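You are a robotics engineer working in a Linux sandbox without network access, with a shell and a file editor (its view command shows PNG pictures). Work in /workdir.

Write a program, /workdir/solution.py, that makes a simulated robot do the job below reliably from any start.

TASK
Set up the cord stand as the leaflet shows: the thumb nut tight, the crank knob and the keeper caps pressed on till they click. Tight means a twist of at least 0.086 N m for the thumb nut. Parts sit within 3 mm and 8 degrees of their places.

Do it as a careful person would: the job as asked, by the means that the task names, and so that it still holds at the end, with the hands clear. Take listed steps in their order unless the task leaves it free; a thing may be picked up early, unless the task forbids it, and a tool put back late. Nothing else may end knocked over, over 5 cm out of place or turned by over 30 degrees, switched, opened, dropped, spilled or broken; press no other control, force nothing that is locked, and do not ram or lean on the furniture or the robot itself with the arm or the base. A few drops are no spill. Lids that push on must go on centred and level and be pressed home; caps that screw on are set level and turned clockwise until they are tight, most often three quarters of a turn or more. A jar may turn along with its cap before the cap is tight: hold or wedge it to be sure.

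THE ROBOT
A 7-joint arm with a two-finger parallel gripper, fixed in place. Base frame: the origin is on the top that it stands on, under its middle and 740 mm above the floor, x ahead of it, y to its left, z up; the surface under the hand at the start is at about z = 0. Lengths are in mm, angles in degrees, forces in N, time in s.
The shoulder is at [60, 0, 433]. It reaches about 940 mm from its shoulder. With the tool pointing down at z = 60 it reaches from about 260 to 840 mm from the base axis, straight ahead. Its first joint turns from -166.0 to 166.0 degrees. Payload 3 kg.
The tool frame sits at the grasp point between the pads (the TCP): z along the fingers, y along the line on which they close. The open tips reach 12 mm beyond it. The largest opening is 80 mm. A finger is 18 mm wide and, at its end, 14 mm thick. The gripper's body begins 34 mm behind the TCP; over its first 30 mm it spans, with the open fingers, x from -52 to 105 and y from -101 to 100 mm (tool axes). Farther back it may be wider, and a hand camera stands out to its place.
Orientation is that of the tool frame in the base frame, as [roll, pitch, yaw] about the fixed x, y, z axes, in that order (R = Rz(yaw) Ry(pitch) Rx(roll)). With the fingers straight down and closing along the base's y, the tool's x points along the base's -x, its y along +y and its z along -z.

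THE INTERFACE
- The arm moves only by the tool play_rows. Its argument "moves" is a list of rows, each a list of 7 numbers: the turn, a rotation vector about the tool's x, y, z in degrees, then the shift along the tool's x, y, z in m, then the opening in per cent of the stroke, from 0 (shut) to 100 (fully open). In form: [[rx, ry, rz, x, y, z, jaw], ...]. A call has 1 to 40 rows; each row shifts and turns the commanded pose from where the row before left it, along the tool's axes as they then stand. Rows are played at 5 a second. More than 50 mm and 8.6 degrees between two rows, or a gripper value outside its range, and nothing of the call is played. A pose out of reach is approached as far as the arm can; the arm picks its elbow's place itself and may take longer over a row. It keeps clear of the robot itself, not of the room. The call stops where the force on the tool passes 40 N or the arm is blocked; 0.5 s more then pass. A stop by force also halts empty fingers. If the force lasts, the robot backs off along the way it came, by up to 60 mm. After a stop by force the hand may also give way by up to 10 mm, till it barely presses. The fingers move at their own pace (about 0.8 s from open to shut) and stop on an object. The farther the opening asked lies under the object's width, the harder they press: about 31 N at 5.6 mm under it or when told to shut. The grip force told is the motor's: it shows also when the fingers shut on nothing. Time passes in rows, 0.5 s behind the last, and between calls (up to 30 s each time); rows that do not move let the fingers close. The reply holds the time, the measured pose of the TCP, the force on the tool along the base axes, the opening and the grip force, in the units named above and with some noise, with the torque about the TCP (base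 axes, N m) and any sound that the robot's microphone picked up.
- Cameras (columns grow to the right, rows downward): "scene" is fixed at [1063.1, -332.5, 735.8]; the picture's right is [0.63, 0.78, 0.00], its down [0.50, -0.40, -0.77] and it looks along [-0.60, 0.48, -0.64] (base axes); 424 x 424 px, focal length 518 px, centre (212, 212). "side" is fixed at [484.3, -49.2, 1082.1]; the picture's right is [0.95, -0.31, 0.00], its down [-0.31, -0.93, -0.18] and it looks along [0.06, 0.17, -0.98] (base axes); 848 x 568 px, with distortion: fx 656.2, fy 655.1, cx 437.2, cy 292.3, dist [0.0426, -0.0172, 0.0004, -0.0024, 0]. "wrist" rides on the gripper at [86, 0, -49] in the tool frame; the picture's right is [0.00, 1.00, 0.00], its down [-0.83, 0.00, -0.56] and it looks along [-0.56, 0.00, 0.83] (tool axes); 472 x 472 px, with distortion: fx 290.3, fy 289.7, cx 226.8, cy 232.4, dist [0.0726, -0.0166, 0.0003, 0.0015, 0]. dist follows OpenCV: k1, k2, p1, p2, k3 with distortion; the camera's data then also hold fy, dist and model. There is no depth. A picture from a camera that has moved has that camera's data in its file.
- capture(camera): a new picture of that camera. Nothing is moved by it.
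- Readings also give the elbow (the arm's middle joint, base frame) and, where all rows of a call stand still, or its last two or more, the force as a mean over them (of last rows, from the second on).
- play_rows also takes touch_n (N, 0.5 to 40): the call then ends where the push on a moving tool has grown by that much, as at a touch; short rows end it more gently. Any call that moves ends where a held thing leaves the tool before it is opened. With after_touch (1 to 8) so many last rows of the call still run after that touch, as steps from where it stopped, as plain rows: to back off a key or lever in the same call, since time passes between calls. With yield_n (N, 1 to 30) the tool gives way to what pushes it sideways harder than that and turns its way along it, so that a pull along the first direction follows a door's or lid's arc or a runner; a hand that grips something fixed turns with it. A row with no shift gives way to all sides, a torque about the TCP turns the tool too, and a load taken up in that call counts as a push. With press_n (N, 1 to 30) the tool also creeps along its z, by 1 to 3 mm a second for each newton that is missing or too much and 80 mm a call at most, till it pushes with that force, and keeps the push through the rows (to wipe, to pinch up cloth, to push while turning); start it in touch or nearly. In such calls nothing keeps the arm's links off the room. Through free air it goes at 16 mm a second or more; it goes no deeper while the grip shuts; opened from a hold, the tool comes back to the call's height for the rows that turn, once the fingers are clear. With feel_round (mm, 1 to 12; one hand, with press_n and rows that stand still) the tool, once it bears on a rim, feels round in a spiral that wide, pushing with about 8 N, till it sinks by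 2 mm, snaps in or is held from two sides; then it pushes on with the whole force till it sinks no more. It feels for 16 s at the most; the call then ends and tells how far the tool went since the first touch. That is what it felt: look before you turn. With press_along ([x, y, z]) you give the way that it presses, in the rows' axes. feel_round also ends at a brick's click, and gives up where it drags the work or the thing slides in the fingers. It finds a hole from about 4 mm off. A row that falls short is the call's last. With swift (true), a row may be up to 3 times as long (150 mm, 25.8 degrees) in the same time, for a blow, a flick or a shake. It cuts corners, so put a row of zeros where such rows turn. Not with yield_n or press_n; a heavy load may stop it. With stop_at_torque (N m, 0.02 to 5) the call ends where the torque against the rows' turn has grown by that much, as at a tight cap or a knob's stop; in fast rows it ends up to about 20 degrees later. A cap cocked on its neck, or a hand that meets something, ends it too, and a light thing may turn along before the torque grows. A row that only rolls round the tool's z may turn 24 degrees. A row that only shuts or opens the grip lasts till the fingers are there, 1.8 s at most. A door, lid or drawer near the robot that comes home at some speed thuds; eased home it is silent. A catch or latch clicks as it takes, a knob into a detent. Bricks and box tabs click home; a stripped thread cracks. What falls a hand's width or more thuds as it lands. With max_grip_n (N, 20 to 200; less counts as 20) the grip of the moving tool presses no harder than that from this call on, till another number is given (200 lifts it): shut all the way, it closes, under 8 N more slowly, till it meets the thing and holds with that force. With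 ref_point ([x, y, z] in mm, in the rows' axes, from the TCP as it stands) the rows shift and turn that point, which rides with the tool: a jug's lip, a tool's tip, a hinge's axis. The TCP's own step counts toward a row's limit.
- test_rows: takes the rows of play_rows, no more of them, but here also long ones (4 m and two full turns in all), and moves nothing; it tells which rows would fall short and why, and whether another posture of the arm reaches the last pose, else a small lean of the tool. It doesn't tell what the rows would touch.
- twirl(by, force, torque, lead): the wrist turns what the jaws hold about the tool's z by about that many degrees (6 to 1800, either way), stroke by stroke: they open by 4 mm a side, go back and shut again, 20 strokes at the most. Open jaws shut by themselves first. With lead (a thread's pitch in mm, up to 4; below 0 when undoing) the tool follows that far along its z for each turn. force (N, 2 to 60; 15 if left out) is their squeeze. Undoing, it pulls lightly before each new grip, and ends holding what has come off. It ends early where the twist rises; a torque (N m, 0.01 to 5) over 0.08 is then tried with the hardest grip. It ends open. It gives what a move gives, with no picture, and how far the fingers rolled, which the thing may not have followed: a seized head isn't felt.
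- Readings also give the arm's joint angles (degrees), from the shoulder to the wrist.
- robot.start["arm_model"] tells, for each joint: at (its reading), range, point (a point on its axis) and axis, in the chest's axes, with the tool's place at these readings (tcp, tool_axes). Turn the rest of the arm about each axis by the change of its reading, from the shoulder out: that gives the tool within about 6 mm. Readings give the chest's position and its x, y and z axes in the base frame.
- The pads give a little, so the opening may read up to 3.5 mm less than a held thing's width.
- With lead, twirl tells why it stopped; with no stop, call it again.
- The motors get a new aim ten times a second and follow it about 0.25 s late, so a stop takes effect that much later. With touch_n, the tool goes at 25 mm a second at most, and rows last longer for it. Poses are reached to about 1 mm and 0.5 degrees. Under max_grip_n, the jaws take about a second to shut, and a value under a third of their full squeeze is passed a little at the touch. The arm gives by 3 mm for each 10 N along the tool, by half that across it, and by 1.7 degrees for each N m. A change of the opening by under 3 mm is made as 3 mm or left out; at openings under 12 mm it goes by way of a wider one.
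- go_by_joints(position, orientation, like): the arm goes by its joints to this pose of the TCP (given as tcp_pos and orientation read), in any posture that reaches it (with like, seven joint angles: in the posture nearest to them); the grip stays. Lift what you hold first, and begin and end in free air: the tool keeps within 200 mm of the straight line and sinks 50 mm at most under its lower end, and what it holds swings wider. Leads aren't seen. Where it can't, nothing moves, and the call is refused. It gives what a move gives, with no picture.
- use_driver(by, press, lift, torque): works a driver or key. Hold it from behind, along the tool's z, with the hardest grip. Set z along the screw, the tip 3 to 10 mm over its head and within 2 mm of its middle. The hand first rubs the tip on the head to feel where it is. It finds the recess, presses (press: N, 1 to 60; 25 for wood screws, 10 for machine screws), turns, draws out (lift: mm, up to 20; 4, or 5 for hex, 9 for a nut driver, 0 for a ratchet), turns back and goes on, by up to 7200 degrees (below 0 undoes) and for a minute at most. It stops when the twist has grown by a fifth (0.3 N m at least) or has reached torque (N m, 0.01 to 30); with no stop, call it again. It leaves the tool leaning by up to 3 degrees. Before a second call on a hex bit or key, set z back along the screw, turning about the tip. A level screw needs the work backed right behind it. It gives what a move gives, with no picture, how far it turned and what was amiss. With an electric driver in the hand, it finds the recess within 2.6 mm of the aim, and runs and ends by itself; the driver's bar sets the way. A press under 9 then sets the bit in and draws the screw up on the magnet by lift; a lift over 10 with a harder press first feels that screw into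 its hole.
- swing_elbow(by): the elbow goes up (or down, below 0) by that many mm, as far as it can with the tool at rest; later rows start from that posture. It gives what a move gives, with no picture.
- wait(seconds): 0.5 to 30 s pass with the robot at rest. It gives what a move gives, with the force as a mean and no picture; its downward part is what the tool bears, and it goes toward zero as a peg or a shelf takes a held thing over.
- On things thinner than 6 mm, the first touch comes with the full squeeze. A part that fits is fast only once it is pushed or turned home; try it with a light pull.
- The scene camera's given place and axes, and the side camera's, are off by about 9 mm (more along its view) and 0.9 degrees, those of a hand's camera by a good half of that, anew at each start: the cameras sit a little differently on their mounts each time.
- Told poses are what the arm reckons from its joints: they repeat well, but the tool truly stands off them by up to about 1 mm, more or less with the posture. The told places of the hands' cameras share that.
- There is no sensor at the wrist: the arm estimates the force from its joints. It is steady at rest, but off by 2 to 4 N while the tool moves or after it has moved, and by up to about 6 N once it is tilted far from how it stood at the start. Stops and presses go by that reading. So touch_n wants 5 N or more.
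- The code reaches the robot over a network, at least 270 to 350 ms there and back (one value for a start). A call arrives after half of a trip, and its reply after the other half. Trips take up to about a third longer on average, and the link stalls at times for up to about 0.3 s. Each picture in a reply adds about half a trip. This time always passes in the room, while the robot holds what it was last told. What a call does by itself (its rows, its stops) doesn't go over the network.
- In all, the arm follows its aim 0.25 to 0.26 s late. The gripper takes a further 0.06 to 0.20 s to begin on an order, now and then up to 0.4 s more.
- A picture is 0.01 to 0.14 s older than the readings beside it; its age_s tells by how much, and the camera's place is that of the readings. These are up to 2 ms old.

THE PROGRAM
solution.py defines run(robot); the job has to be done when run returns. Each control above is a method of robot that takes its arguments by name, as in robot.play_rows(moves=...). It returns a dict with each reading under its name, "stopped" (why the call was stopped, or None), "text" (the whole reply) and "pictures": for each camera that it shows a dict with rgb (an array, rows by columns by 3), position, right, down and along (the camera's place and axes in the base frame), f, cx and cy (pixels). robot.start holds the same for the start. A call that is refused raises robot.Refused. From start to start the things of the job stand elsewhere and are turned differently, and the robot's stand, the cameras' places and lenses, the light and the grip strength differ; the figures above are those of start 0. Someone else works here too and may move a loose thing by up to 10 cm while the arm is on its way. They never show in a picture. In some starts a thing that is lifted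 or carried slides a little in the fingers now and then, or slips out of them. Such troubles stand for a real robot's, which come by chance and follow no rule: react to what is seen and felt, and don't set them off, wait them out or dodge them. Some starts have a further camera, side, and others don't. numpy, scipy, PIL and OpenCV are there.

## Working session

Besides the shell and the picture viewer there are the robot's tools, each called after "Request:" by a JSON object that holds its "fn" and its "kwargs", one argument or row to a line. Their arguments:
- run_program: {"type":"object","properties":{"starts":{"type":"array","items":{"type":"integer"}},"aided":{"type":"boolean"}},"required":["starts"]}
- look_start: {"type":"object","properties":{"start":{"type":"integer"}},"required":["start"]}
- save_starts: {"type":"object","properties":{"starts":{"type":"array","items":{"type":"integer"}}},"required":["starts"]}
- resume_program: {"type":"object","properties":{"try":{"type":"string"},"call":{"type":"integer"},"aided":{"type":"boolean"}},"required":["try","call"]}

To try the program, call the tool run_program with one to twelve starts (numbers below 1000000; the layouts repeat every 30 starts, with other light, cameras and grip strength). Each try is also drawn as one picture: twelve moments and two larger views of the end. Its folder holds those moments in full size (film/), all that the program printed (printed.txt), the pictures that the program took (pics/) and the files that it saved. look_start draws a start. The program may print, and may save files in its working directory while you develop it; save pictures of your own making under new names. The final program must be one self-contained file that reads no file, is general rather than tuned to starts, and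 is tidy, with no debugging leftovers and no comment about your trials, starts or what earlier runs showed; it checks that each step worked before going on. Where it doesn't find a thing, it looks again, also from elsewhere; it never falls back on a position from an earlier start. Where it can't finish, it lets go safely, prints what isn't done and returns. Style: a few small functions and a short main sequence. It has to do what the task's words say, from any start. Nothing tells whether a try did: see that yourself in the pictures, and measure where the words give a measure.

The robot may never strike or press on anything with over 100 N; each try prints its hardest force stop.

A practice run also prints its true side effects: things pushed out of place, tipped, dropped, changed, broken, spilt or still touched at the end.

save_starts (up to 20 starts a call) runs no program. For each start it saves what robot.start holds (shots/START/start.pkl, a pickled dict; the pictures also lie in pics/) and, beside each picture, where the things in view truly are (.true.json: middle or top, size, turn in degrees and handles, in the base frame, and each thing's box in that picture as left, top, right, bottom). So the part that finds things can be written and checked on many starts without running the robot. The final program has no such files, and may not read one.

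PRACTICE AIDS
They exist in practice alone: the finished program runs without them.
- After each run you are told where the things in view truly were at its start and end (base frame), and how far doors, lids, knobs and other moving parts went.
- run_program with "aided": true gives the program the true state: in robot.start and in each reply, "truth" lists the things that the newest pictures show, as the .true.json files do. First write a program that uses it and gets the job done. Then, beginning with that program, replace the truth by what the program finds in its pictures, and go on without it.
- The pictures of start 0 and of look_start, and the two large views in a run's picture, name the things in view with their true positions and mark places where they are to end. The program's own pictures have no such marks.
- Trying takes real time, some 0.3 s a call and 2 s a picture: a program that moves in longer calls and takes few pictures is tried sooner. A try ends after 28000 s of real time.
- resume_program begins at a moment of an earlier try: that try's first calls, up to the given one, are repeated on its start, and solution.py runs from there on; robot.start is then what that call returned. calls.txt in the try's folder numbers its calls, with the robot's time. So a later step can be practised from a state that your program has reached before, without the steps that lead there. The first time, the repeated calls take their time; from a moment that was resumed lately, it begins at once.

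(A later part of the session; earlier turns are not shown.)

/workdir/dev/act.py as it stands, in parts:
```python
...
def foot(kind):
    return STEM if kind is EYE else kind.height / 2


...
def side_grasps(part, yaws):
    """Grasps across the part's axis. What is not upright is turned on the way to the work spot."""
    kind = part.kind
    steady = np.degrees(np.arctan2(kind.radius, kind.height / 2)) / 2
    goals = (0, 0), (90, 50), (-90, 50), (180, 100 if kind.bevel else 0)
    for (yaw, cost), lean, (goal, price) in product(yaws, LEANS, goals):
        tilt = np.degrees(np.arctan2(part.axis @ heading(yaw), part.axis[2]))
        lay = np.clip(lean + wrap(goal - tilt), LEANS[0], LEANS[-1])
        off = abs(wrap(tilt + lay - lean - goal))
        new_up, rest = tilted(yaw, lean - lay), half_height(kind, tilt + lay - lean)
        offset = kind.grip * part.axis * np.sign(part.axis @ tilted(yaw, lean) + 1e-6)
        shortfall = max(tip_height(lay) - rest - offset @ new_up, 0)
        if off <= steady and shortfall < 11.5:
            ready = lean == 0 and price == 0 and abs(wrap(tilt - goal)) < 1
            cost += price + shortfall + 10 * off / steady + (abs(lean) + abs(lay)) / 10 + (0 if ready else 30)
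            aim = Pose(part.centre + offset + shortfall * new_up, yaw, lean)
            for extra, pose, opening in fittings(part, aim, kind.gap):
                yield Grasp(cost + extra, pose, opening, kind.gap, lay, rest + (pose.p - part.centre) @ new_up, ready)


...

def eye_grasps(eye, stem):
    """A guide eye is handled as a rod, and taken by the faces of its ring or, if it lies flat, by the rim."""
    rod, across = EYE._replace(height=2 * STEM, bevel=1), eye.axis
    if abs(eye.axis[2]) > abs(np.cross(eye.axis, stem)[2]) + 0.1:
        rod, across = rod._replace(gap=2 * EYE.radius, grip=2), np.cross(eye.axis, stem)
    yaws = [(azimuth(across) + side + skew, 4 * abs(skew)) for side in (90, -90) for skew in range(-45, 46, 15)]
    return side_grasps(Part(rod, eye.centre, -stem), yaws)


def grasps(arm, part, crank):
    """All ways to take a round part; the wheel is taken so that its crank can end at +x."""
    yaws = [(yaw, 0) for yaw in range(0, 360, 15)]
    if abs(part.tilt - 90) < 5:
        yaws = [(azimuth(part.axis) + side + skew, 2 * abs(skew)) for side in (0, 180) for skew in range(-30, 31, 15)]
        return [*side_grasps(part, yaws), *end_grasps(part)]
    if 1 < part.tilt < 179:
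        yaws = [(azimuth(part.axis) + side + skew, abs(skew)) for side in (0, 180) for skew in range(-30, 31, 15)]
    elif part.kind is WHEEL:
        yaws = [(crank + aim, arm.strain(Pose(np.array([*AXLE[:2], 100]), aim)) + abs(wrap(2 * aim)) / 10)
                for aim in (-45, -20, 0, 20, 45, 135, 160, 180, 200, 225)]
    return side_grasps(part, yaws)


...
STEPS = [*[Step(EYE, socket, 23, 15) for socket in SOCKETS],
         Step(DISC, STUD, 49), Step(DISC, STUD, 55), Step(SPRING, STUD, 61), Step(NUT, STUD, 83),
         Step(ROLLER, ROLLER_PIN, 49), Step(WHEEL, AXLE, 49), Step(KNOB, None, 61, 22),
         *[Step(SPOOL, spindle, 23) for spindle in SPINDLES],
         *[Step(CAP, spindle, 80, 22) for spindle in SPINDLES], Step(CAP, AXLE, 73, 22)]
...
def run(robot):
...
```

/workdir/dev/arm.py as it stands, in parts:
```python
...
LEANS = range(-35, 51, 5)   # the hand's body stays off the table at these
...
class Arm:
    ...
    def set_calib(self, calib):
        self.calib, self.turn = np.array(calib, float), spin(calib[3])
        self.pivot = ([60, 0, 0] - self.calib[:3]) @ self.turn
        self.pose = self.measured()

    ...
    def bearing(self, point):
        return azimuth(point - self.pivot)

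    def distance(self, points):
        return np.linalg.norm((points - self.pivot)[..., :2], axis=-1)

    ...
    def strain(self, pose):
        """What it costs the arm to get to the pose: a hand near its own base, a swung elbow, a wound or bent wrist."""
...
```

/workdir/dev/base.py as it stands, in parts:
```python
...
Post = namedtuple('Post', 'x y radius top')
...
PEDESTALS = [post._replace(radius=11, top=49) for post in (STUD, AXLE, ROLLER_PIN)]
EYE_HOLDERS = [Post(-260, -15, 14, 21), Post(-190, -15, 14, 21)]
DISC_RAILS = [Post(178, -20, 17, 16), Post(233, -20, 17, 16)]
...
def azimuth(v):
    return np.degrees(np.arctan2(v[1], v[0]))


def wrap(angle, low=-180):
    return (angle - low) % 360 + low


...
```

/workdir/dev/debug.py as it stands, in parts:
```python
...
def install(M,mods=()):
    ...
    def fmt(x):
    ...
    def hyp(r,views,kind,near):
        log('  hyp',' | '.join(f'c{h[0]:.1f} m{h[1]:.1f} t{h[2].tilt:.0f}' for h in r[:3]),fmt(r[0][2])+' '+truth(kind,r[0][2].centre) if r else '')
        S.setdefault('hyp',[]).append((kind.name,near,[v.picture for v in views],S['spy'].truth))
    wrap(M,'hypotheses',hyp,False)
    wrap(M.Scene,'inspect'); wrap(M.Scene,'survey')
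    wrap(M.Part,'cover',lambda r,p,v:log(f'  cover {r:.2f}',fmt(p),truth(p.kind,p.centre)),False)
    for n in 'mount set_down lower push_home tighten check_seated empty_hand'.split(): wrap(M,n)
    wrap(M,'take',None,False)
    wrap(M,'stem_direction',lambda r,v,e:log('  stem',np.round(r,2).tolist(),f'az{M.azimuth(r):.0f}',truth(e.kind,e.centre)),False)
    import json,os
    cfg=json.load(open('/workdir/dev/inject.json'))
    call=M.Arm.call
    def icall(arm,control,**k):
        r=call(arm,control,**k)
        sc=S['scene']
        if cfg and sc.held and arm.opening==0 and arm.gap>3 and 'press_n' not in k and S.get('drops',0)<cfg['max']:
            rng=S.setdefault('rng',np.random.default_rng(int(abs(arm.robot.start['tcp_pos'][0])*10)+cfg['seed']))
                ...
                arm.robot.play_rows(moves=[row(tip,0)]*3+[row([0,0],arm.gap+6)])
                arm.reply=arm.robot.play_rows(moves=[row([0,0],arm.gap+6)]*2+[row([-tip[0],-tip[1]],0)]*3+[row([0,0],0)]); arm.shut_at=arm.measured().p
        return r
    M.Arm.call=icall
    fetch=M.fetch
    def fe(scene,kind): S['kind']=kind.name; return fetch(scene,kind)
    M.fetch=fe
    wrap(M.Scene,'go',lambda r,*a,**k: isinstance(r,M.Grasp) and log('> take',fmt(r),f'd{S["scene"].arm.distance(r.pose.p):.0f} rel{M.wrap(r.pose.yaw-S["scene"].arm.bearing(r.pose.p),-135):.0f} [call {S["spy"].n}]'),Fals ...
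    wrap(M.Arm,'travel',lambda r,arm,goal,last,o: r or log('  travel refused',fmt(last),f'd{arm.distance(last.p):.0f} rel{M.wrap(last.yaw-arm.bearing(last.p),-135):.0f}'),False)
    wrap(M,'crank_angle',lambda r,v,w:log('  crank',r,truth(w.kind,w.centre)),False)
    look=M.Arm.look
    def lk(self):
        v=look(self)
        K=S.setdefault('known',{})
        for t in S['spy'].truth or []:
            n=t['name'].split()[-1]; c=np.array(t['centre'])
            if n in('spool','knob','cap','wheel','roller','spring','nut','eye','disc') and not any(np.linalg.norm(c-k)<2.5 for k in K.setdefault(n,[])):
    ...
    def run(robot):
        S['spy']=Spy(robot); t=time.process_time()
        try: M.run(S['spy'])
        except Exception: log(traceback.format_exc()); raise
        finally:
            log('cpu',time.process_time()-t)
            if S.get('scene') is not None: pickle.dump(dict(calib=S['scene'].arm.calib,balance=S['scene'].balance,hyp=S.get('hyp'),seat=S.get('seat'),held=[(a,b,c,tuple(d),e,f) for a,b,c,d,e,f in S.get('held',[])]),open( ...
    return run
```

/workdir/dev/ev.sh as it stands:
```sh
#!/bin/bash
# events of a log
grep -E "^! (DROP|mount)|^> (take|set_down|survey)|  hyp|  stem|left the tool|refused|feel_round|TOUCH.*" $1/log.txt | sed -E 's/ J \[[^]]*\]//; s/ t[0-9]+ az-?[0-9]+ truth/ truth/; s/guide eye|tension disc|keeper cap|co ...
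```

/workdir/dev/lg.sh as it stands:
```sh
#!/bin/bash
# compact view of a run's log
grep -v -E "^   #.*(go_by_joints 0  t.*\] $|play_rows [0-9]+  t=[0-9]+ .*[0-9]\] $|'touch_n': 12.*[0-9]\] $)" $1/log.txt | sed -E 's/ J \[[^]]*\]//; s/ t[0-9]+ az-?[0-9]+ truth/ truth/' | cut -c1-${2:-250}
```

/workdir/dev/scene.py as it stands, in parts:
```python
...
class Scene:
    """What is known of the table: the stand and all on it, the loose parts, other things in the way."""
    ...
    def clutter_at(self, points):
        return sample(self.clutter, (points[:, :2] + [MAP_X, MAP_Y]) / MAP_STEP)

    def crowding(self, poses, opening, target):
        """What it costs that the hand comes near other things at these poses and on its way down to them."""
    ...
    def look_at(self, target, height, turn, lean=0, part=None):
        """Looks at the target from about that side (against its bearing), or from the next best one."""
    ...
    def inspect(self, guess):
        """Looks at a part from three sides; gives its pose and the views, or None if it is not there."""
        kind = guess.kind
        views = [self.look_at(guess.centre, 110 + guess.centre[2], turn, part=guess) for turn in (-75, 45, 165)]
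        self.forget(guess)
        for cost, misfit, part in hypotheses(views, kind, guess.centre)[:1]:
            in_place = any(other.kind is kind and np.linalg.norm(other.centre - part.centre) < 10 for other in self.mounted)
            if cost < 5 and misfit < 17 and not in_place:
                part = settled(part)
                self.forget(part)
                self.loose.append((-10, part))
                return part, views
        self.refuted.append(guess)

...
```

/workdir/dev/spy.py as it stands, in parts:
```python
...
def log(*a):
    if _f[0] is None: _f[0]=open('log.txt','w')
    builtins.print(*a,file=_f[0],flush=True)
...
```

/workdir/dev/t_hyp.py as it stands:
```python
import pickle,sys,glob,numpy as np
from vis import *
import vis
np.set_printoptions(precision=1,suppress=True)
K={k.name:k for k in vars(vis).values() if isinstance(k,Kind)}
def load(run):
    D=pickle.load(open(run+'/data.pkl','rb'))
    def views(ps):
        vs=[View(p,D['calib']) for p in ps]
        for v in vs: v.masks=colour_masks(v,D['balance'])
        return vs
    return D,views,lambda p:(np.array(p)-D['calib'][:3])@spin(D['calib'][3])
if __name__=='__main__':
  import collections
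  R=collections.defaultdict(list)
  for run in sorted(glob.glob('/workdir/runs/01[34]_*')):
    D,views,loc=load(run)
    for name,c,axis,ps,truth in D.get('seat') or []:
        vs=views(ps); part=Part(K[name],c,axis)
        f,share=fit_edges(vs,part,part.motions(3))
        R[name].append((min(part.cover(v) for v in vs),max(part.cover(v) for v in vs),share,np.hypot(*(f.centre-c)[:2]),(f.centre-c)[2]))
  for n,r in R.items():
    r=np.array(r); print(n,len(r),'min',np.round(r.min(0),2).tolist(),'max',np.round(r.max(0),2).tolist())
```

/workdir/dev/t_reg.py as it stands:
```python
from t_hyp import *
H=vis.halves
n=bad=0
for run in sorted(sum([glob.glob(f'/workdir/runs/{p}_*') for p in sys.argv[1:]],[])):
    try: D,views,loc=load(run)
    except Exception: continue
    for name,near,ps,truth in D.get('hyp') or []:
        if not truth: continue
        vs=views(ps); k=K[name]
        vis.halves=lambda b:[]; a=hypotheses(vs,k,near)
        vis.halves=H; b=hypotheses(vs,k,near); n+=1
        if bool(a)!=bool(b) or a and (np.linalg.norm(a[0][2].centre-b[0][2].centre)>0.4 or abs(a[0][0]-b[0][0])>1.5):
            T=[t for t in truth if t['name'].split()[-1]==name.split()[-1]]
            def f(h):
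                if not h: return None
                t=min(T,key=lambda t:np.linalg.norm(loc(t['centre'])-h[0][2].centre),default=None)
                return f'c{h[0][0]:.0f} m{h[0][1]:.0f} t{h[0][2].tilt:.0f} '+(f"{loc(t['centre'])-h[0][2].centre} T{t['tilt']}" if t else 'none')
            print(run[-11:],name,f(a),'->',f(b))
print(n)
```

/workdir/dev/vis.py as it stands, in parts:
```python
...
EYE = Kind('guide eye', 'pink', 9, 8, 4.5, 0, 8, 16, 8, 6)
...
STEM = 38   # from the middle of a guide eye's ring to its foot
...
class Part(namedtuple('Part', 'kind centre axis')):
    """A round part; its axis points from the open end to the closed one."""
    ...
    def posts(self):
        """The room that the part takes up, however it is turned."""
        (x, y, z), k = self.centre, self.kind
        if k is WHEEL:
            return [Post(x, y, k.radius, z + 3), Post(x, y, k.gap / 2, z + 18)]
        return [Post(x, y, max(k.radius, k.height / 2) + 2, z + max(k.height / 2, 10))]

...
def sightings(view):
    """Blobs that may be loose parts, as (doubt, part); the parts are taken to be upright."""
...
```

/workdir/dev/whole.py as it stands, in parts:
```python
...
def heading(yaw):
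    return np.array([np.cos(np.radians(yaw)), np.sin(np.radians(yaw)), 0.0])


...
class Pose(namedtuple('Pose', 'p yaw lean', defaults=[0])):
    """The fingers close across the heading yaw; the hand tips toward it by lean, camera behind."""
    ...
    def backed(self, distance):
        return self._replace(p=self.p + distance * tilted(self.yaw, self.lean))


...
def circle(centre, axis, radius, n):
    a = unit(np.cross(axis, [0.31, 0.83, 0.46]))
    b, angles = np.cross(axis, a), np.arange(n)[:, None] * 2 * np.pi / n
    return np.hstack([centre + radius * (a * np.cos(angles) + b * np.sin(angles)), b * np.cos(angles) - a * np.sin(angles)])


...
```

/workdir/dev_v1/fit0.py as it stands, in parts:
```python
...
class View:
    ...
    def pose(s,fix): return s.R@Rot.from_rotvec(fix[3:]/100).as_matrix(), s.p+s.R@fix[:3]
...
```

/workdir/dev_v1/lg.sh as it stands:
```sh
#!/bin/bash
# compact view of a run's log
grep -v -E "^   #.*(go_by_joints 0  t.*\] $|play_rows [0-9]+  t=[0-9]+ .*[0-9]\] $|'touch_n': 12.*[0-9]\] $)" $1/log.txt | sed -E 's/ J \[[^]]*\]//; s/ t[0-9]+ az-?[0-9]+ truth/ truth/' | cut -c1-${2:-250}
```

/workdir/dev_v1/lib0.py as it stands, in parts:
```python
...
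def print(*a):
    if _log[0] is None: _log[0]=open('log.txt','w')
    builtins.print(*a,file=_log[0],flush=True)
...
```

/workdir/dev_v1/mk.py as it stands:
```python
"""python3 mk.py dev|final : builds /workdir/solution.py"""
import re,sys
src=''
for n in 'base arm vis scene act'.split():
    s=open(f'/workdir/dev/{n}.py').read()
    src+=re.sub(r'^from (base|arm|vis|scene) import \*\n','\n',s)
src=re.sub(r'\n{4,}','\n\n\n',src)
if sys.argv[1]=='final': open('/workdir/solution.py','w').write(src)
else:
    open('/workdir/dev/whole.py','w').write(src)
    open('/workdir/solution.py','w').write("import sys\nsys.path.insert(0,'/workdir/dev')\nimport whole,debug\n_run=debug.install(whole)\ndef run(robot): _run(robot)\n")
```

```bash
cd /workdir/dev; cat /tmp/reg.txt; cp vis.py /tmp/vis_keep.py; (nohup python3 -u t_reg.py 013 014 019 024 > /tmp/reg.txt 2>&1 &) ; sleep 5; python3 - <<'E'
s=open('act.py').read()
a=s.index('def eye_grasps'); b=s.index('def grasps(')
s=s[:a]+'''def eye_grasps(eye, stem):
    """A guide eye is handled as a rod, and taken by the faces of its ring or, if it lies flat, by the rim."""
    rod = EYE._replace(height=2 * STEM, bevel=1)
    if abs(eye.axis[2]) > 0.7:
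        rod = rod._replace(gap=2 * EYE.radius, grip=2)
    along = azimuth(eye.axis) + 90 if stem[2] == -1 else azimuth(stem)
    yaws = [(along + side + skew, 4 * abs(skew)) for side in (0, 180) for skew in range(-30, 31, 15)]
    return side_grasps(Part(rod, eye.centre, -stem), yaws)


'''+s[b:]
s=s.replace("        lay = np.clip(lean + wrap(goal - tilt), LEANS[0], LEANS[-1])","        lay = np.clip(lean + wrap(goal - tilt), LEANS[0] - 5 * (kind.height > 50), LEANS[-1])")
open('act.py','w').write(s)
s=open('base.py').read()
s=s.replace("EYE_HOLDERS = [Post(-260, -15, 14, 21), Post(-190, -15, 14, 21)]","EYE_HOLDERS = [Post(-190, -15, 14, 21), Post(-260, -15, 14, 21)]")
open('base.py','w').write(s)
s=open('scene.py').read()
s=s.replace('''        views = [self.look_at(guess.centre, 110 + guess.centre[2], turn, part=guess) for turn in (-75, 45, 165)]
''','''        again = 40 * len(self.refuted)
        views = [self.look_at(guess.centre, 110 + guess.centre[2], turn + again, part=guess) for turn in (-75, 45, 165)]
''')
open('scene.py','w').write(s)
E
grep -n "range(-45, 46" act.py; sleep 400; cat /tmp/reg.txt
```

```text
/014_start0 spring c-0 m25 t90 [317.2 -64.3 -10. ] T90 -> c-2 m23 t90 [314.9 -62.4 -17.9] T90
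/014_start0 spring c-1 m23 t90 [313.6 -63.3 -19.7] T90 -> c-1 m23 t90 [315.3 -62.9 -17.1] T90
/014_start2 spring c-0 m25 t90 [257.7 -65.  -12.5] T0 -> c-1 m26 t0 [257.5 -65.  -15.6] T0
/014_start2 spring c-1 m24 t90 [257.2 -65.6 -16.5] T0 -> c-1 m24 t90 [259.  -65.6 -14.6] T0
/014_start9 spring c0 m26 t90 [450.4  15.6 -41.2] T0 -> c0 m26 t90 [461.3   7.1 -57.7] T0
/014_start9 spring c-0 m28 t0 [424.6  32.6 -22.5] T0 -> c-3 m21 t90 [431.5  33.2 -13.2] T0
```

```bash
cd /workdir/dev; python3 - <<'E'
s=open('scene.py').read()
s=s.replace("again = 40 * len(self.refuted)","again = 40 * sum(np.linalg.norm(other.centre - guess.centre) < 40 for other in self.refuted)")
open('scene.py','w').write(s)
E
echo '{"max":12,"per":2,"seed":1,"tip":0.5,"p":{"*":0.1,"eye":0.2}}' > inject.json; python3 mk.py dev; cat /tmp/reg.txt | tail -n +7; pgrep -f t_reg
```

```text
undefined: set() lines 1169 longest 128
eye [(0, 0, 0, 44, 8), (51, 50, -40, 40, 18), (44, 45, -37, 45, 8)]
6386
6388
6448
```

Request:
{"fn": "run_program", "kwargs": {
  "starts": [2,7,9,4],
  "aided": true
}}

```text
start 2: the program ran to its end; ended at 822 s after 460 calls; force stops 0; side effects: none; picture: runs/028_start2/film.png
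truly, at the start (base frame, mm): cord spool middle [779.0, 307.0, 37.0], turned 26.0 degrees; guide eye middle [689.0, 378.0, 33.0], turned -45.0 degrees; tension disc middle [376.0, 72.0, 19.0], turned -135.0 degrees; cord spool middle [674.0, 152.0, 33.0], turned -162.0 degrees; guide eye middle [640.0, 329.0, 33.0], turned -45.0 degrees; tension disc middle [337.0, 33.0, 19.0], turned -135.0 degrees; tension spring middle [247.0, 97.0, 8.0], turned -101.0 degrees; measuring wheel middle [441.0, -26.0, 21.0], turned -86.0 degrees; pinch roller middle [234.0, -35.0, 7.0], turned -42.0 degrees; thumb nut middle [348.0, 205.0, 7.0], turned -55.0 degrees; crank knob middle [279.0, 71.0, 17.0], turned -12.0 degrees; keeper cap middle [609.0, 511.0, 8.0], turned 15.0 degrees; keeper cap middle [604.0, 434.0, 17.0], turned -69.0 degrees; keeper cap middle [392.0, 222.0, 17.0], turned 47.0 degrees
truly, at the end (base frame, mm): cord spool middle [779.0, 307.0, 37.0], turned 26.0 degrees; guide eye middle [566.0, 191.0, 47.0], turned 45.0 degrees; tension disc middle [376.0, 72.0, 19.0], turned -135.0 degrees; cord spool middle [674.0, 152.0, 33.0], turned -162.0 degrees; guide eye middle [568.0, 617.0, 7.0], turned -161.0 degrees; tension disc middle [337.0, 33.0, 19.0], turned -135.0 degrees; tension spring middle [247.0, 97.0, 8.0], turned -101.0 degrees; measuring wheel middle [441.0, -26.0, 21.0], turned -86.0 degrees; pinch roller middle [234.0, -35.0, 7.0], turned -42.0 degrees; thumb nut middle [348.0, 205.0, 7.0], turned -55.0 degrees; crank knob middle [281.0, 71.0, 17.0], turned -12.0 degrees; keeper cap middle [609.0, 511.0, 8.0], turned 15.0 degrees; keeper cap middle [604.0, 434.0, 17.0], turned -69.0 degrees; keeper cap middle [392.0, 222.0, 17.0], turned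 47.0 degrees; red runner middle [887.0, 407.0, 20.0], turned -135.0 degrees; brass ferrule middle [948.0, 474.0, 27.0], turned -135.0 degrees
guide eye: the part has slipped
guide eye: the part has slipped
guide eye: the hand has no room or does not reach there
guide eye: the hand has no room or does not reach there
guide eye: the hand has no room or does not reach there
guide eye: the hand has no room or does not reach there
guide eye: the hand has no room or does not reach there
guide eye: the hand has no room or does not reach there
Stopped: the guide eye could not be mounted. Not done: guide eye, tension disc, tension disc, spring, thumb nut, pinch roller, measuring wheel, crank knob, cord spool, cord spool, keeper cap, keeper cap, keeper cap

start 7: the program ran to its end; ended at 1234 s after 713 calls; force stops 0; side effects: none; picture: runs/028_start7/film.png
truly, at the start (base frame, mm): cord spool middle [737.0, 269.0, 37.0], turned -135.0 degrees; guide eye middle [689.0, 308.0, 33.0], turned -45.0 degrees; tension disc middle [376.0, 2.0, 19.0], turned -135.0 degrees; cord spool middle [692.0, 198.0, 37.0], turned -135.0 degrees; guide eye middle [640.0, 258.0, 33.0], turned -45.0 degrees; tension disc middle [337.0, -37.0, 19.0], turned -135.0 degrees; tension spring middle [266.0, -80.0, 5.0], turned -45.0 degrees; measuring wheel middle [415.0, -80.0, 21.0], turned -135.0 degrees; pinch roller middle [180.0, 30.0, 7.0], turned -17.0 degrees; thumb nut middle [479.0, 257.0, 10.0], turned 0.0 degrees; crank knob middle [218.0, -43.0, 8.0], turned -176.0 degrees; keeper cap middle [670.0, 500.0, 8.0], turned -170.0 degrees; keeper cap middle [683.0, 397.0, 8.0], turned 13.0 degrees; keeper cap middle [383.0, 143.0, 17.0], turned -116.0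 degrees
truly, at the end (base frame, mm): cord spool middle [737.0, 269.0, 37.0], turned -135.0 degrees; guide eye middle [566.0, 121.0, 47.0], turned 45.0 degrees; tension disc middle [515.0, 112.0, 52.0], turned -135.0 degrees; cord spool middle [692.0, 198.0, 37.0], turned -135.0 degrees; guide eye middle [524.0, 163.0, 47.0], turned 45.0 degrees; tension disc middle [515.0, 112.0, 58.0], turned -56.0 degrees; tension spring middle [266.0, -80.0, 5.0], turned -45.0 degrees; measuring wheel middle [415.0, -80.0, 21.0], turned -135.0 degrees; pinch roller middle [180.0, 30.0, 7.0], turned -17.0 degrees; thumb nut middle [479.0, 257.0, 10.0], turned 0.0 degrees; crank knob middle [218.0, -43.0, 8.0], turned -176.0 degrees; keeper cap middle [670.0, 500.0, 8.0], turned -170.0 degrees; keeper cap middle [683.0, 397.0, 8.0], turned 13.0 degrees; keeper cap middle [383.0, 143.0, 17.0], turned -116.0 degrees; blue cloth middle [394.0, -358.0, 22.0], its own corners [[397.0, -392.0, 9.0], [298.0, -461.0, 10.0], [393.0, -433.0, 25.0], [396.0, -246.0, 1.0]], 21% lying open; cord stand base middle [516.0, 113.0, 51.0], turned -135.0 degrees
guide eye: the part has slipped
guide eye: the part has slipped
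guide eye: the part does not stay upright
tension disc: the part has slipped
tension disc: the part has slipped
spring: the hand has no room or does not reach there
spring: the hand has no room or does not reach there
spring: the hand has no room or does not reach there
spring: the hand has no room or does not reach there
spring: the hand has no room or does not reach there
spring: the hand has no room or does not reach there
Stopped: the spring could not be mounted. Not done: spring, thumb nut, pinch roller, measuring wheel, crank knob, cord spool, cord spool, keeper cap, keeper cap, keeper cap

start 9: the program ran to its end; ended at 1887 s after 955 calls; force stops 0; side effects: none; picture: runs/028_start9/film.png
truly, at the start (base frame, mm): cord spool middle [607.0, 150.0, 37.0], turned -152.0 degrees; guide eye middle [548.0, 166.0, 33.0], turned -45.0 degrees; tension disc middle [235.0, -140.0, 19.0], turned -135.0 degrees; cord spool middle [542.0, -26.0, 37.0], turned 144.0 degrees; guide eye middle [499.0, 117.0, 33.0], turned -45.0 degrees; tension disc middle [196.0, -179.0, 19.0], turned -135.0 degrees; tension spring middle [53.0, -307.0, 8.0], turned -163.0 degrees; measuring wheel middle [274.0, -221.0, 21.0], turned -135.0 degrees; pinch roller middle [52.0, -193.0, 7.0], turned -176.0 degrees; thumb nut middle [313.0, 158.0, 7.0], turned 99.0 degrees; crank knob middle [133.0, -256.0, 8.0], turned -138.0 degrees; keeper cap middle [403.0, 293.0, 8.0], turned -157.0 degrees; keeper cap middle [472.0, 286.0, 8.0], turned -69.0 degrees; keeper cap middle [424.0, 184.0, 17.0], turned 33.0 degrees; cord stand leaflet middle [518.0, -275.0, 133.0], turned -137.0 degrees; cord stand base middle [375.0, -28.0, 51.0], turned -135.0 degrees
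truly, at the end (base frame, mm): cord spool middle [606.0, 150.0, 37.0], turned -153.0 degrees; guide eye middle [424.0, -21.0, 47.0], turned -135.0 degrees; tension disc middle [373.0, -29.0, 58.0], turned 30.0 degrees; cord spool middle [542.0, -26.0, 37.0], turned 144.0 degrees; guide eye middle [381.0, 22.0, 47.0], turned 45.0 degrees; tension disc middle [373.0, -29.0, 52.0], turned 15.0 degrees; tension spring middle [372.0, -29.0, 69.0], turned -155.0 degrees; measuring wheel middle [332.0, -99.0, 61.0], turned -135.0 degrees; pinch roller middle [293.0, -61.0, 56.0], turned -151.0 degrees; thumb nut middle [373.0, -30.0, 83.0], turned -74.0 degrees; crank knob middle [245.0, -278.0, 22.0], turned 143.0 degrees; keeper cap middle [403.0, 293.0, 8.0], turned -157.0 degrees; keeper cap middle [472.0, 286.0, 8.0], turned -69.0 degrees; keeper cap middle [424.0, 184.0, 17.0], turned 33.0 degrees; blue cloth middle [252.0, -499.0, 22.0], its own corners [[255.0, -533.0, 9.0], [156.0, -603.0, 10.0], [251.0, -575.0, 25.0], [255.0, -388.0, 1.0]], 21% lying open; cord stand leaflet middle [518.0, -275.0, 133.0], turned -137.0 degrees
thumb nut: the part has slipped
thumb nut: the part has slipped
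crank knob: the part has slipped
crank knob: the hand has no room or does not reach there
crank knob: the hand has no room or does not reach there
crank knob: the hand has no room or does not reach there
crank knob: the hand has no room or does not reach there
crank knob: the hand has no room or does not reach there
Stopped: the crank knob could not be mounted. Not done: crank knob, cord spool, cord spool, keeper cap, keeper cap, keeper cap

start 4: the program ran to its end; ended at 736 s after 453 calls; force stops 0; side effects: none; picture: runs/028_start4/film.png
truly, at the start (base frame, mm): cord spool middle [722.0, 298.0, 37.0], turned -7.0 degrees; guide eye middle [689.0, 379.0, 33.0], turned -45.0 degrees; tension disc middle [376.0, 72.0, 19.0], turned -135.0 degrees; cord spool middle [580.0, 85.0, 37.0], turned 133.0 degrees; guide eye middle [640.0, 329.0, 33.0], turned -45.0 degrees; tension disc middle [337.0, 33.0, 19.0], turned -135.0 degrees; tension spring middle [291.0, 105.0, 17.0], turned 165.0 degrees; measuring wheel middle [435.0, -42.0, 21.0], turned 120.0 degrees; pinch roller middle [230.0, -41.0, 7.0], turned -6.0 degrees; thumb nut middle [395.0, 324.0, 7.0], turned 39.0 degrees; crank knob middle [242.0, 34.0, 17.0], turned -171.0 degrees; keeper cap middle [552.0, 547.0, 8.0], turned 96.0 degrees; keeper cap middle [508.0, 517.0, 8.0], turned 87.0 degrees; keeper cap middle [291.0, 161.0, 8.0], turned -54.0 degrees; cord stand leaflet middle [674.0, -68.0, 133.0], turned -133.0 degrees; blue cloth middle [394.0, -287.0, 22.0], its own corners [[397.0, -321.0, 9.0], [298.0, -390.0, 10.0], [393.0, -363.0, 25.0], [396.0, -176.0, 1.0]], 21% lying open
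truly, at the end (base frame, mm): cord spool middle [722.0, 298.0, 37.0], turned -7.0 degrees; guide eye middle [566.0, 192.0, 47.0], turned -134.0 degrees; tension disc middle [514.0, 183.0, 52.0], turned -90.0 degrees; cord spool middle [580.0, 85.0, 37.0], turned 133.0 degrees; guide eye middle [523.0, 234.0, 47.0], turned 45.0 degrees; tension disc middle [514.0, 183.0, 58.0], turned -150.0 degrees; tension spring middle [616.0, 152.0, 14.0], turned 76.0 degrees; measuring wheel middle [435.0, -41.0, 21.0], turned 120.0 degrees; pinch roller middle [230.0, -41.0, 7.0], turned -6.0 degrees; thumb nut middle [395.0, 324.0, 7.0], turned 39.0 degrees; crank knob middle [242.0, 32.0, 17.0], turned -91.0 degrees; keeper cap middle [552.0, 547.0, 8.0], turned 96.0 degrees; keeper cap middle [508.0, 517.0, 8.0], turned 87.0 degrees; keeper cap middle [291.0, 161.0, 8.0], turned -54.0 degrees; cord stand base middle [516.0, 184.0, 51.0], turned -135.0 degrees; cord stand parts board middle [516.0, 184.0, 10.0], turned -135.0 degrees
guide eye: the part has slipped
spring: the fingers did not find the part
spring: the fingers did not find the part
spring: the hand has no room or does not reach there
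spring: the hand has no room or does not reach there
spring: the hand has no room or does not reach there
spring: the hand has no room or does not reach there
Stopped: the spring could not be mounted. Not done: spring, thumb nut, pinch roller, measuring wheel, crank knob, cord spool, cord spool, keeper cap, keeper cap, keeper cap
```

```bash
cd /workdir/dev; e(){ ./ev.sh ../runs/028_start$1 150 | grep -v TOUCH; }; e 2 | tail -22 | head -8; echo; e 7 | grep -B30 -m1 "not stay" | tail -22; echo; e 7 | tail -12 | head -3; echo; e 9 | tail -14 | head -7; echo; e 4 | tail -16 | head -10
```

```text
 hyp c-6.0 m6.8 t90 | c1.0 m13.0 t0 | c5.1 m9.3 t51 @[ 83.9 -190.6 8.3] truth d=[ 0.7 -14. -1.3] tilt 82 yaw -172
 stem [0.14, -0.98, -0.17] az-82 truth d=[ 0.7 -14. -2. ] tilt 82 yaw -172
> take G(c83 P([ 83.1 -184.8 24. ] y98 l35) w8/26 lay-40 h48 False) d369 rel-81 [call 346]
> set_down [call 352]
 hyp c-4.8 m9.4 t90 | c3.1 m15.2 t0 | c4.7 m18.4 t90 @[-349.3 -283.1 7.8] truth d=[ 5.5 13.5 -0.8] tilt 82 yaw -26
 stem [0.43, 0.89, -0.17] az64 truth d=[ 5.5 13.5 -2. ] tilt 82 yaw -26
! mount TROUBLE the hand has no room or does not reach there
 hyp c-5.3 m9.1 t90 | c4.2 m16.1 t0 | c8.1 m12.9 t47 @[-348.8 -282.4 8.4] truth d=[ 5. 12.9 -1.4] tilt 82 yaw -26

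> take G(c137 P([-283.2 -14.3 31.9] y-176 l15) w8/17 lay5 h24 False) d723 rel22 [call 179]
> set_down [call 185]
 hyp c-6.7 m5.2 t90 | c2.8 m14.3 t0 | c5.5 m11.9 t58 @[ -59.7 -233.8 8.6] truth d=[ 0.2 13.4 -0.7] tilt 82 yaw 179
 stem [0.0, 0.98, -0.21] az90 truth d=[ 0.2 13.4 -1.1] tilt 82 yaw 179
> take G(c76 P([ -59.7 -239.7 24. ] y-90 l40) w8/26 lay-38 h47 False) d463 rel90 [call 216]
> set_down [call 222]
 #223 play_rows 8 t=339 [389.3, 324.8, 199.2] F [-1.3, 3.4, -2.1] gap 0.0 18.1 ['heard: thud', 'stopped in row 3: the held thing left the tool; the co
 hyp c-7.9 m4.6 t90 | c2.4 m14.5 t0 | c5.9 m11.0 t56 @[ -51.8 -219.7 10.1] truth d=[-2.7 14.1 -2.2] tilt 82 yaw -167
 stem [-0.24, 0.96, -0.17] az104 truth d=[-2.7 14.1 -1.1] tilt 82 yaw -167
> take G(c85 P([ -50.5 -224.7 14.4] y104 l10) w8/26 lay0 h13 False) d454 rel-74 [call 252]
> set_down [call 258]
 #262 play_rows 4 t=416 [495.7, 431.3, 125.3] F [1.1, 0.1, 1.6] gap 0.0 20.2 ['heard: thud', 'stopped in row 4: the held thing left the tool; the comm
 travel refused P([-210. -240. 13.4] y-90 l0) d613 rel90
 hyp c-6.9 m6.2 t0 | c-1.6 m12.3 t90 | c-0.5 m5.0 t9 @[-216.7 -258.2 2.4] truth d=[ -1.2 -14.6 2.5] tilt 90 yaw -77
 stem [-0.1, -0.99, -0.07] az-96 truth d=[ -1.2 -14.6 0.9] tilt 90 yaw -77
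> take G(c52 P([-216.4 -256.2 15.8] y84 l45) w18/36 lay-40 h41 False) d620 rel-97 [call 299]
> set_down [call 305]
 hyp c-11.1 m4.0 t90 | c1.5 m14.3 t0 | c6.5 m10.8 t51 @[ 182. -206.1 38.2] truth d=[ 0.4 -0.1 -13.3] tilt 0 yaw 109
 stem [-0.0, -0.0, -1.0] az-180 truth d=[ 0.4 -0.1 -13.1] tilt 0 yaw 109
> take G(c36 P([ 182. -206.1 44. ] y-161 l30) w8/26 lay30 h44 False) d224 rel29 [call 336]
> set_down [call 342]
! mount TROUBLE the part does not stay upright

 hyp c-8.4 m7.1 t53 | c-8.0 m8.0 t64 | c-7.8 m10.4 t90 spring@[312.8 -40.3 8.9] truth d=[ 1.1 -0.5 -3. ] tilt 90 yaw 90
! mount TROUBLE the hand has no room or does not reach there
 hyp c-8.1 m9.7 t90 | c-7.7 m8.6 t68 | c-7.4 m9.3 t66 spring@[312.3 -40.4 7. ] truth d=[ 1.6 -0.4 -1.1] tilt 90 yaw 90

 hyp c-20.9 m7.0 t0 | c-7.1 m7.0 t180 | c6.5 m20.2 t90 @[267.6 85. 21.6] truth d=[-0.5 1.8 0.4] tilt 0 yaw -82
> take G(c0 P([267.6 85. 29. ] y75 l0) w16/34 lay0 h20 True) d333 rel-4 [call 788]
! DROP P([267.5 84.8 119. ] y75 l0) [0, 0]
! mount TROUBLE the part has slipped
 hyp c-19.2 m9.0 t0 | c-6.1 m8.9 t180 | c6.3 m19.7 t90 @[268.1 85. 21.6] truth d=[-0.3 1.1 0.4] tilt 0 yaw -82
! mount TROUBLE the hand has no room or does not reach there
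 hyp c-19.4 m7.1 t0 | c-5.5 m7.1 t180 | c6.7 m20.6 t90 @[268.1 84.7 21.5] truth d=[-0.3 1.4 0.5] tilt 0 yaw -82

 hyp c-12.1 m3.9 t0 | c-5.4 m15.3 t90 | c-4.7 m16.5 t90 spring@[ 214.8 -103.9 17.6] truth d=[-0.8 0.7 -0.6] tilt 0 yaw -60
> take G(c0 P([ 214.8 -103.9 22.5] y-60 l0) w12/30 lay0 h14 True) d253 rel140 [call 327]
! DROP spring P([ 1.7 -0.8 177.9] y-165 l-0) [7.0, -2.0]
! mount TROUBLE the fingers did not find the part
 hyp c-9.6 m8.8 t0 | c-6.2 m13.6 t90 | c-5.6 m14.7 t90 spring@[ 2.7 -0.2 85.6] truth d=[-50.8 94.7 -71.6] tilt 90 yaw -149
> take G(c0 P([ 2.7 -0.2 91.1] y-105 l0) w12/30 lay0 h14 True) d489 rel98 [call 366]
! mount TROUBLE the fingers did not find the part
 hyp c-3.4 m21.2 t0 | c-3.1 m19.8 t90 | c-3.1 m19.8 t90 spring@[ 1.6 -0.7 88. ] truth d=[-49.6 95.2 -74. ] tilt 90 yaw -149
 hyp c-6.4 m13.3 t90 | c-3.8 m20.4 t0 | c0.2 m12.3 t78 spring@[-47.6 93.1 15.3] truth d=[-0.4 1.4 -1.3] tilt 90 yaw -149
! mount TROUBLE the hand has no room or does not reach there
```

```bash
cd /workdir/dev; python3 - <<'E'
s=open('debug.py').read()
s=s.replace("    wrap(M.Arm,'travel',","""    go=M.Scene.go
    def go2(sc,options,target=None,**k):
        options=list(options)
        try: return go(sc,options,target,**k)
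        except M.Trouble:
            log('  nogo',len(options),'options',fmt(target),'near:',[f'{d:.0f} '+fmt(p) for d,p in sc.loose if target and np.hypot(*(p.centre-target.centre)[:2])<90])
            S.setdefault('nogo',[]).append(dict(loose=[(d,p.kind.name,p.centre,p.axis) for d,p in sc.loose],posts=[tuple(p) for p in sc.posts],target=target and (target.kind.name,target.centre,target.axis),stem=S.get('stem')))
            raise
    M.Scene.go=go2
    wrap(M.Arm,'travel',""")
s=s.replace("lambda r,v,e:log('  stem'","lambda r,v,e:S.__setitem__('stem',r) or log('  stem'")
s=s.replace("hyp=S.get('hyp'),","hyp=S.get('hyp'),nogo=S.get('nogo'),clutter=S['scene'].clutter,start={k:v for k,v in robot.start.items() if k!='pictures'},")
open('debug.py','w').write(s)
E
cat t_feas.py | head -30; ./lg.sh ../runs/028_start2 170 | grep -A14 "call 352" | tail -13; grep -B1 -A3 "DROP crank" ../runs/028_start9/log.txt | cut -c1-150 | tail -2; ls ../shots | tr '\n' ' '
```

```text
import pickle,types,sys,numpy as np,cv2
from multiprocessing import Pool
from act import *
D=pickle.load(open('/workdir/runs/024_start10/data.pkl','rb'))
def scene(n):
    sc=Scene(types.SimpleNamespace(start=pickle.load(open('/workdir/shots/10/start.pkl','rb')))); sc.arm.set_calib(D['calib']); sc.loose=[]
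    c=cv2.imread('/workdir/runs/024_start10/clutter.png',0)[::-1].astype(float); sc.clutter=np.where(c>0,c,-99.)
    for s in STEPS[:n]:
        p=s.post or Post(108,20,2.5,73); z=s.seat+foot(s.kind)-6*(s.kind is NUT)
        sc.posts.append(Post(p.x,p.y,s.kind.radius,z+(9 if s.kind is EYE else s.kind.height/2)))
    return sc
def job(a):
    n,lying,y=a; sc=scene(n); k=STEPS[n].kind; rng=np.random.default_rng(y+100); out=''
    for x in range(-156,157,12):
        az=rng.uniform(0,360); z=floor_at(np.array([x,y,0]))
        if k is EYE: part=Part(k,np.array([x,y,z+4.]),UP)
        else: part=Part(k,np.array([x,y,z+half_height(k,90*lying)]),tilted(az,90*lying))
        if np.ptp(floor_at(circle(np.array([x,y,0]),UP,k.radius*.8,8)))>0 and z<21: out+=' '; continue
        if sc.room(np.array([[x,y,z+1.]]))<min(k.radius,k.height/2 if lying else 99): out+=' '; continue
        ways=sorted(eye_grasps(part,heading(az)) if k is EYE else grasps(sc.arm,part,0),key=lambda g:g.cost); seen=set(); ok=False
        for g in ways:
            key=(g.opening,round(g.pose.yaw),g.pose.lean,*np.round(g.pose.p))
            if key in seen: continue
            seen.add(key)
            if g.opening<g.width+10 and sc.room((g.pose.p+hand_points(g.opening)@g.pose.R.T)[::4],part)>1.5 and sc.crowding([g.pose.backed(45),g.pose],g.opening,part)<np.inf and sc.arm.strain(g.pose)<np.inf: ok=True; break
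        out+='.' if ok else '#'
    return out
MARGIN=9
if __name__=='__main__':
    cases=[(0,1),(2,0),(4,1),(5,0),(8,1),(9,0),(11,0),(13,1)]
   #360 play_rows 17 {'touch_n': 6} t=598 [579.2, 587.0, 48.7] F [1.6, -0.9, 0.5] gap 7.2 37.8 
> inspect  guide eye@[-330. -240.   38.] t0 az0 [call 362]
  NEW eye [-343.8 -269.5    7. ] 82 [call 368]
  hyp c-4.8 m9.4 t90 | c3.1 m15.2 t0 | c4.7 m18.4 t90 guide eye@[-349.3 -283.1    7.8] truth d=[ 5.5 13.5 -0.8] tilt 82 yaw -26
  stem [0.43, 0.89, -0.17] az64 truth d=[ 5.5 13.5 -2. ] tilt 82 yaw -26
! go TROUBLE the hand has no room or does not reach there
! take TROUBLE the hand has no room or does not reach there
! mount TROUBLE the hand has no room or does not reach there
> empty_hand  guide eye [call 378]
> mount  guide eye 23 [call 379]
> inspect  guide eye@[-349.3 -283.1    9. ] t90 az153 [call 379]
  hyp c-5.3 m9.1 t90 | c4.2 m16.1 t0 | c8.1 m12.9 t47 guide eye@[-348.8 -282.4    8.4] truth d=[ 5.  12.9 -1.4] tilt 82 yaw -26
  stem [0.4, 0.89, -0.21] az66 truth d=[ 5.  12.9 -2. ] tilt 82 yaw -26
   #795 play_rows 6  t=1525 [244.3, -276.9, 118.9] F [-0.5, -1.0, -0.6] gap 0.0 24.7 J [-55, 17, 1, 164, 6, -1, -1] 
  inhand [] tcp err [-0.1 -0.2 -0.1]
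0 1 10 11 12 13 14 15 16 17 18 19 2 20 21 22 23 24 25 26 27 28 29 3 4 5 6 7 8 9 
```

```bash
cd /workdir/dev; cat > t_why.py <<'E'
import pickle,types,sys,numpy as np,cv2,collections
from act import *
import act
np.set_printoptions(precision=1,suppress=True)
K={k.name:k for k in vars(act).values() if isinstance(k,Kind)}
def scene(run,n=0):
    D=pickle.load(open(f'/workdir/runs/{run}/data.pkl','rb')); s=int(run.split('start')[1])%30
    sc=Scene(types.SimpleNamespace(start=D.get('start') or pickle.load(open(f'/workdir/shots/{s}/start.pkl','rb')))); sc.arm.set_calib(D['calib']); sc.loose=[]
    c=cv2.imread(f'/workdir/runs/{run}/clutter.png',0)[::-1].astype(float); sc.clutter=np.where(c>0,c,-99.)
    for s in STEPS[:n]:
        p=s.post or Post(108,20,2.5,73); z=s.seat+foot(s.kind)-6*(s.kind is NUT)
        sc.posts.append(Post(p.x,p.y,s.kind.radius,z+(9 if s.kind is EYE else s.kind.height/2)))
    return sc,D
def why(sc,part,ways,show=3):
    C=collections.Counter(); ok=[]
    for g in sorted(ways,key=lambda g:g.cost):
        c=sc.crowding([g.pose.backed(45),g.pose],g.opening,part); s=sc.arm.strain(g.pose)
        C[('crowd' if c==np.inf else '')+('strain' if s==np.inf else '') or 'ok']+=1
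        if c+s<np.inf: ok.append((round(g.cost+c+s),round(g.cost),round(c),round(s),round(wrap(g.pose.yaw)),g.pose.lean,round(g.lay),g.width,g.opening))
    print(part.kind.name,part.centre,f'd{sc.arm.distance(part.centre):.0f} b{sc.arm.bearing(part.centre):.0f}',dict(C),sorted(ok)[:show])
if __name__=='__main__':
    sc,D=scene('028_start7',4); p=Part(SPRING,np.array([312.3,-40.4,6]),heading(0)); why(sc,p,grasps(sc.arm,p,0))
    p=Part(SPRING,np.array([312.3,-40.4,6]),heading(90)); why(sc,p,grasps(sc.arm,p,0))
    sc,D=scene('028_start9',8); p=Part(KNOB,np.array([268.1,85,22]),UP); why(sc,p,grasps(sc.arm,p,0))
    sc,D=scene('028_start4',4); p=Part(SPRING,np.array([-47.6,93.1,15]),heading(-149)); why(sc,p,grasps(sc.arm,p,0))
    p=Part(SPRING,np.array([-47.6,93.1,15]),heading(-59)); why(sc,p,grasps(sc.arm,p,0))
E
python3 t_why.py; grep -h "hyp" ../runs/028_start7/log.txt | tail -3 | cut -c1-200;  grep -h "hyp" ../runs/028_start4/log.txt | tail -2| cut -c1-200; grep -E "> take|hyp" ../runs/014_start7/log.txt | grep -A1 spring@ | cut -c1-170
```

```text
spring [312.3 -40.4   6. ] d222 b114 {'strain': 28, 'ok': 33, 'crowd': 3} [(102, 54, 0, 48, -180, -30, 50, 12, 30), (102, 55, 0, 47, -180, -35, 50, 12, 30), (118, 70, 0, 48, -180, -30, 50, 12, 21)]
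spring [312.3 -40.4   6. ] d222 b114 {'ok': 62, 'strain': 46, 'crowdstrain': 2, 'crowd': 14} [(113, 106, 0, 8, -180, 30, 30, 16, 34), (120, 108, 0, 12, -180, 25, 25, 16, 34), (121, 109, 0, 12, -180, 20, 20, 16, 34)]
crank knob [268.1  85.   22. ] d333 b79 {'ok': 2210, 'strain': 688, 'crowd': 518, 'crowdstrain': 40} [(7, 0, 0, 7, -180, 0, 0, 16, 34), (7, 0, 0, 7, -165, 0, 0, 16, 34), (7, 0, 0, 7, -150, 0, 0, 16, 34)]
spring [-47.6  93.1  15. ] d575 b150 {'crowd': 114, 'ok': 21} [(123, 123, 0, 0, 106, 15, 15, 16, 34), (124, 121, 3, 0, 106, 10, 10, 16, 34), (124, 124, 0, 0, 106, 20, 20, 16, 34)]
spring [-47.6  93.1  15. ] d575 b150 {'crowd': 117, 'ok': 36} [(122, 122, 0, 0, 106, 15, 15, 12, 30), (123, 123, 0, 0, 106, 20, 20, 12, 30), (124, 120, 4, 0, 106, 10, 10, 12, 30)]
  hyp c-7.6 m10.8 t90 | c-7.3 m9.3 t71 | c-7.3 m9.4 t46 spring@[312.4 -40.4   7.1] t90 az-0 truth d=[ 1.5 -0.4 -1.2] tilt 90 yaw 90
  hyp c-7.5 m9.0 t63 | c-7.2 m11.5 t90 | c-6.6 m10.9 t45 spring@[312.7 -40.4   8.2] t63 az2 truth d=[ 1.2 -0.4 -2.4] tilt 90 yaw 90
  hyp c-8.1 m9.9 t90 | c-7.2 m9.6 t48 | c-7.1 m9.8 t74 spring@[312.3 -40.2   6.4] t90 az-2 truth d=[ 1.6 -0.5 -0.5] tilt 90 yaw 90
  hyp c-7.0 m12.0 t90 | c-4.3 m19.4 t0 | c2.6 m17.3 t15 spring@[-47.5  93.1  16.4] t90 az124 truth d=[-0.6  1.4 -2.4] tilt 90 yaw -149
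  hyp c-6.6 m12.9 t90 | c-4.3 m19.5 t0 | c-0.1 m11.8 t78 spring@[-47.9  92.7  15.7] t90 az121 truth d=[-0.1  1.8 -1.7] tilt 90 yaw -149
  hyp c-2.3 q0.70 m21.3 t90 | c-1.7 q0.70 m24.6 t0 | c-1.4 q0.70 m23.1 t90 spring@[ -7.5 -63.9  23.1] t90 az-27 truth d=[321.4  23.  -18.1] tilt 90 yaw 90
  hyp c-2.7 q0.70 m20.6 t90 | c-2.0 q0.70 m22.0 t90 | c-1.3 q0.70 m23.4 t90 spring@[ -7.8 -63.6  22.4] t90 az30 truth d=[321.7  22.8 -17.4] tilt 90 yaw 90
  hyp c-1.9 q0.70 m22.2 t90 | c-1.3 q0.70 m23.4 t90 | c-0.9 q0.70 m26.1 t0 spring@[ -7.5 -63.6  23.5] t90 az158 truth d=[321.4  22.7 -18.5] tilt 90 yaw 90
  hyp c-8.5 q0.75 m8.9 t43 | c0.9 q0.32 m14.5 t0 | c1.8 q0.34 m13.2 t26 thumb nut@[ -75.4 -127.8   10. ] t43 az-90 truth d=[ 0.4 -0.8  0. ] tilt 44 yaw 135
```

```bash
cd /workdir/dev; cat > t_fp.py <<'E'
from t_hyp import *
for run,name,c in ('028_start7','spring',(313,-40)),('028_start9','crank knob',(268,85)),('028_start4','spring',(-47,93)):
    D,views,loc=load('/workdir/runs/'+run); out=[]
    H=[h for h in D['hyp'] if h[0]==name and np.hypot(*(h[1][:2]-c))<30][:2]
    for _,near,ps,truth in H:
        out.append([f'{p.kind.name.split()[-1]}{p.centre[:2]-c}{d:.1f}' for v in views(ps) for d,p in sightings(v) if 8<np.hypot(*(p.centre[:2]-c))<70])
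    print(run,*out,sep='\n   ')
E
python3 t_fp.py; grep -m1 "^loose" ../runs/028_start7/log.txt | tr ',' '\n' | grep -E "@\[ ?(2[6-9]|3)" | cut -c1-60 | tr '\n' ' '
```

```text
028_start7
   ['knob[  7.5 -59.4]0.4', 'knob[  9. -59.]0.6', 'eye[  3.7 -33.5]1.1', 'knob[  7.8 -52.3]0.5']
   ['knob[  7.4 -59.4]0.4', 'knob[  8.7 -59.2]0.6', 'knob[  7.6 -52.5]0.5', 'knob[  9.6 -52.2]1.2']
028_start9
   []
   []
028_start4
   ['eye[  9.5 -61.3]-0.2', 'eye[  9.7 -61.4]-0.5', 'cap[ 14.3 -59.5]3.1', 'nut[  9.6 -62.6]3.5', 'eye[  1.  -69.5]1.4', 'cap[-41.8 -16.3]2.1']
   ['spring[ 15.9 -58.3]2.7', 'eye[  9.3 -61.3]-0.1', 'eye[  9.5 -61.4]-0.6', 'cap[ 14.4 -60. ]3.4', 'cap[-41.4 -15.7]1.9']
 '4.5 guide eye@[ 321.4 -106.1   33. ] t0 az0'  '2.5 spring@[312.6 -40.2   8. ] t0 az0'  '2.2 spring@[ 278.7 -289.7    8. ] t0 az0'  '1.5 pinch roller@[ 296.6 -179.5    7. ] t0 az0'  '1.1 crank knob@[321.1 -99.8  13. ] t0 az0'] 
```

```bash
cd /workdir/dev; cat > t_why2.py <<'E'
from t_why import *
sc,D=scene('028_start2',0); arm=sc.arm
for lay,h in (-40,45),(-35,22),(50,18):
  print('lay',lay)
  for x in range(-300,301,100):
    spot=np.array([x,-240,0.]); out=[]
    for turn in -90,-60,-30,0,30,60,90,120,150,180:
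        pose=Pose(spot+h*UP,arm.bearing(spot)+turn,lay)
        out.append(f'{sc.crowding([pose.backed(110),pose],20,None):3.0f}/{arm.strain(pose):<3.0f}')
    print(f'd{arm.distance(spot):.0f}',(sc.clutter_at(circle(spot,UP,140,24))>0).any(),*out)
E
python3 t_why2.py; grep -c refused ../runs/028_start2/log.txt
```

```text
lay -40
d753 False   0/16    0/6     0/11    0/8     0/4     0/0     0/12    0/inf   0/inf   0/inf
d653 False   0/17    0/16    0/25    0/29    0/11    0/0     0/3     0/4     0/20    0/46 
d554 False   0/19    0/21    0/26    0/97    0/25    0/0     3/4     0/1     0/1     0/3  
d454 False   0/20    0/26    0/80    0/inf   0/76    0/12    0/4     0/0     0/2     0/3  
d355 False   0/19    0/27    0/113   0/inf   0/114   0/11    0/12    0/2     0/2     0/3  
d256 True  14/15  inf/35  inf/inf inf/inf   0/inf   0/42    0/11    0/6     0/3     0/3  
d159 True inf/inf inf/inf inf/inf inf/inf inf/inf inf/inf inf/inf inf/33  inf/12  inf/5  
lay -35
d753 False   0/17    0/5     0/5     0/5     0/2     0/0     0/14    0/98    0/inf   0/inf
d653 False   0/14    0/12    0/19    0/14    0/3     0/0     0/2     0/0     0/1     0/26 
d554 False   0/17    0/18    0/22    0/67    0/24    0/0     0/3     0/0     0/1     0/3  
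d454 False   0/17    0/24    0/70    0/inf   0/66    0/2     0/2     0/1     0/2     0/3  
d355 False   0/16    0/26    0/115   0/inf   0/113   0/23    0/10    0/1     0/2     0/3  
d256 True inf/12  inf/35  inf/inf inf/inf inf/inf   0/66    0/13    0/5     0/2     0/3  
d159 True inf/inf inf/inf inf/inf inf/inf inf/inf inf/inf inf/inf inf/32  inf/11  inf/6  
lay 50
d753 False   0/51    0/inf   0/inf   0/inf   0/inf   0/inf   0/48    0/0     0/12    0/21 
d653 False   0/0     0/8     0/92    0/inf   0/95    0/8     0/0     0/2     0/45    0/117
d554 False   0/0     0/0     0/0     0/0     0/0     0/0     0/0     0/0     0/46    0/inf
d454 False   0/0     0/0     0/0     0/0     0/0     0/0     0/0     0/0     0/77    0/inf
d355 False   0/0     0/0     0/0     0/0     0/0     0/0     0/0     0/0     0/88    0/inf
d256 True   0/1     0/0     0/0     0/0     0/0     0/0   inf/0   inf/13  inf/inf inf/inf
d159 True inf/inf inf/24  inf/12  inf/9   inf/12  inf/24  inf/inf inf/inf inf/inf inf/inf
0
```

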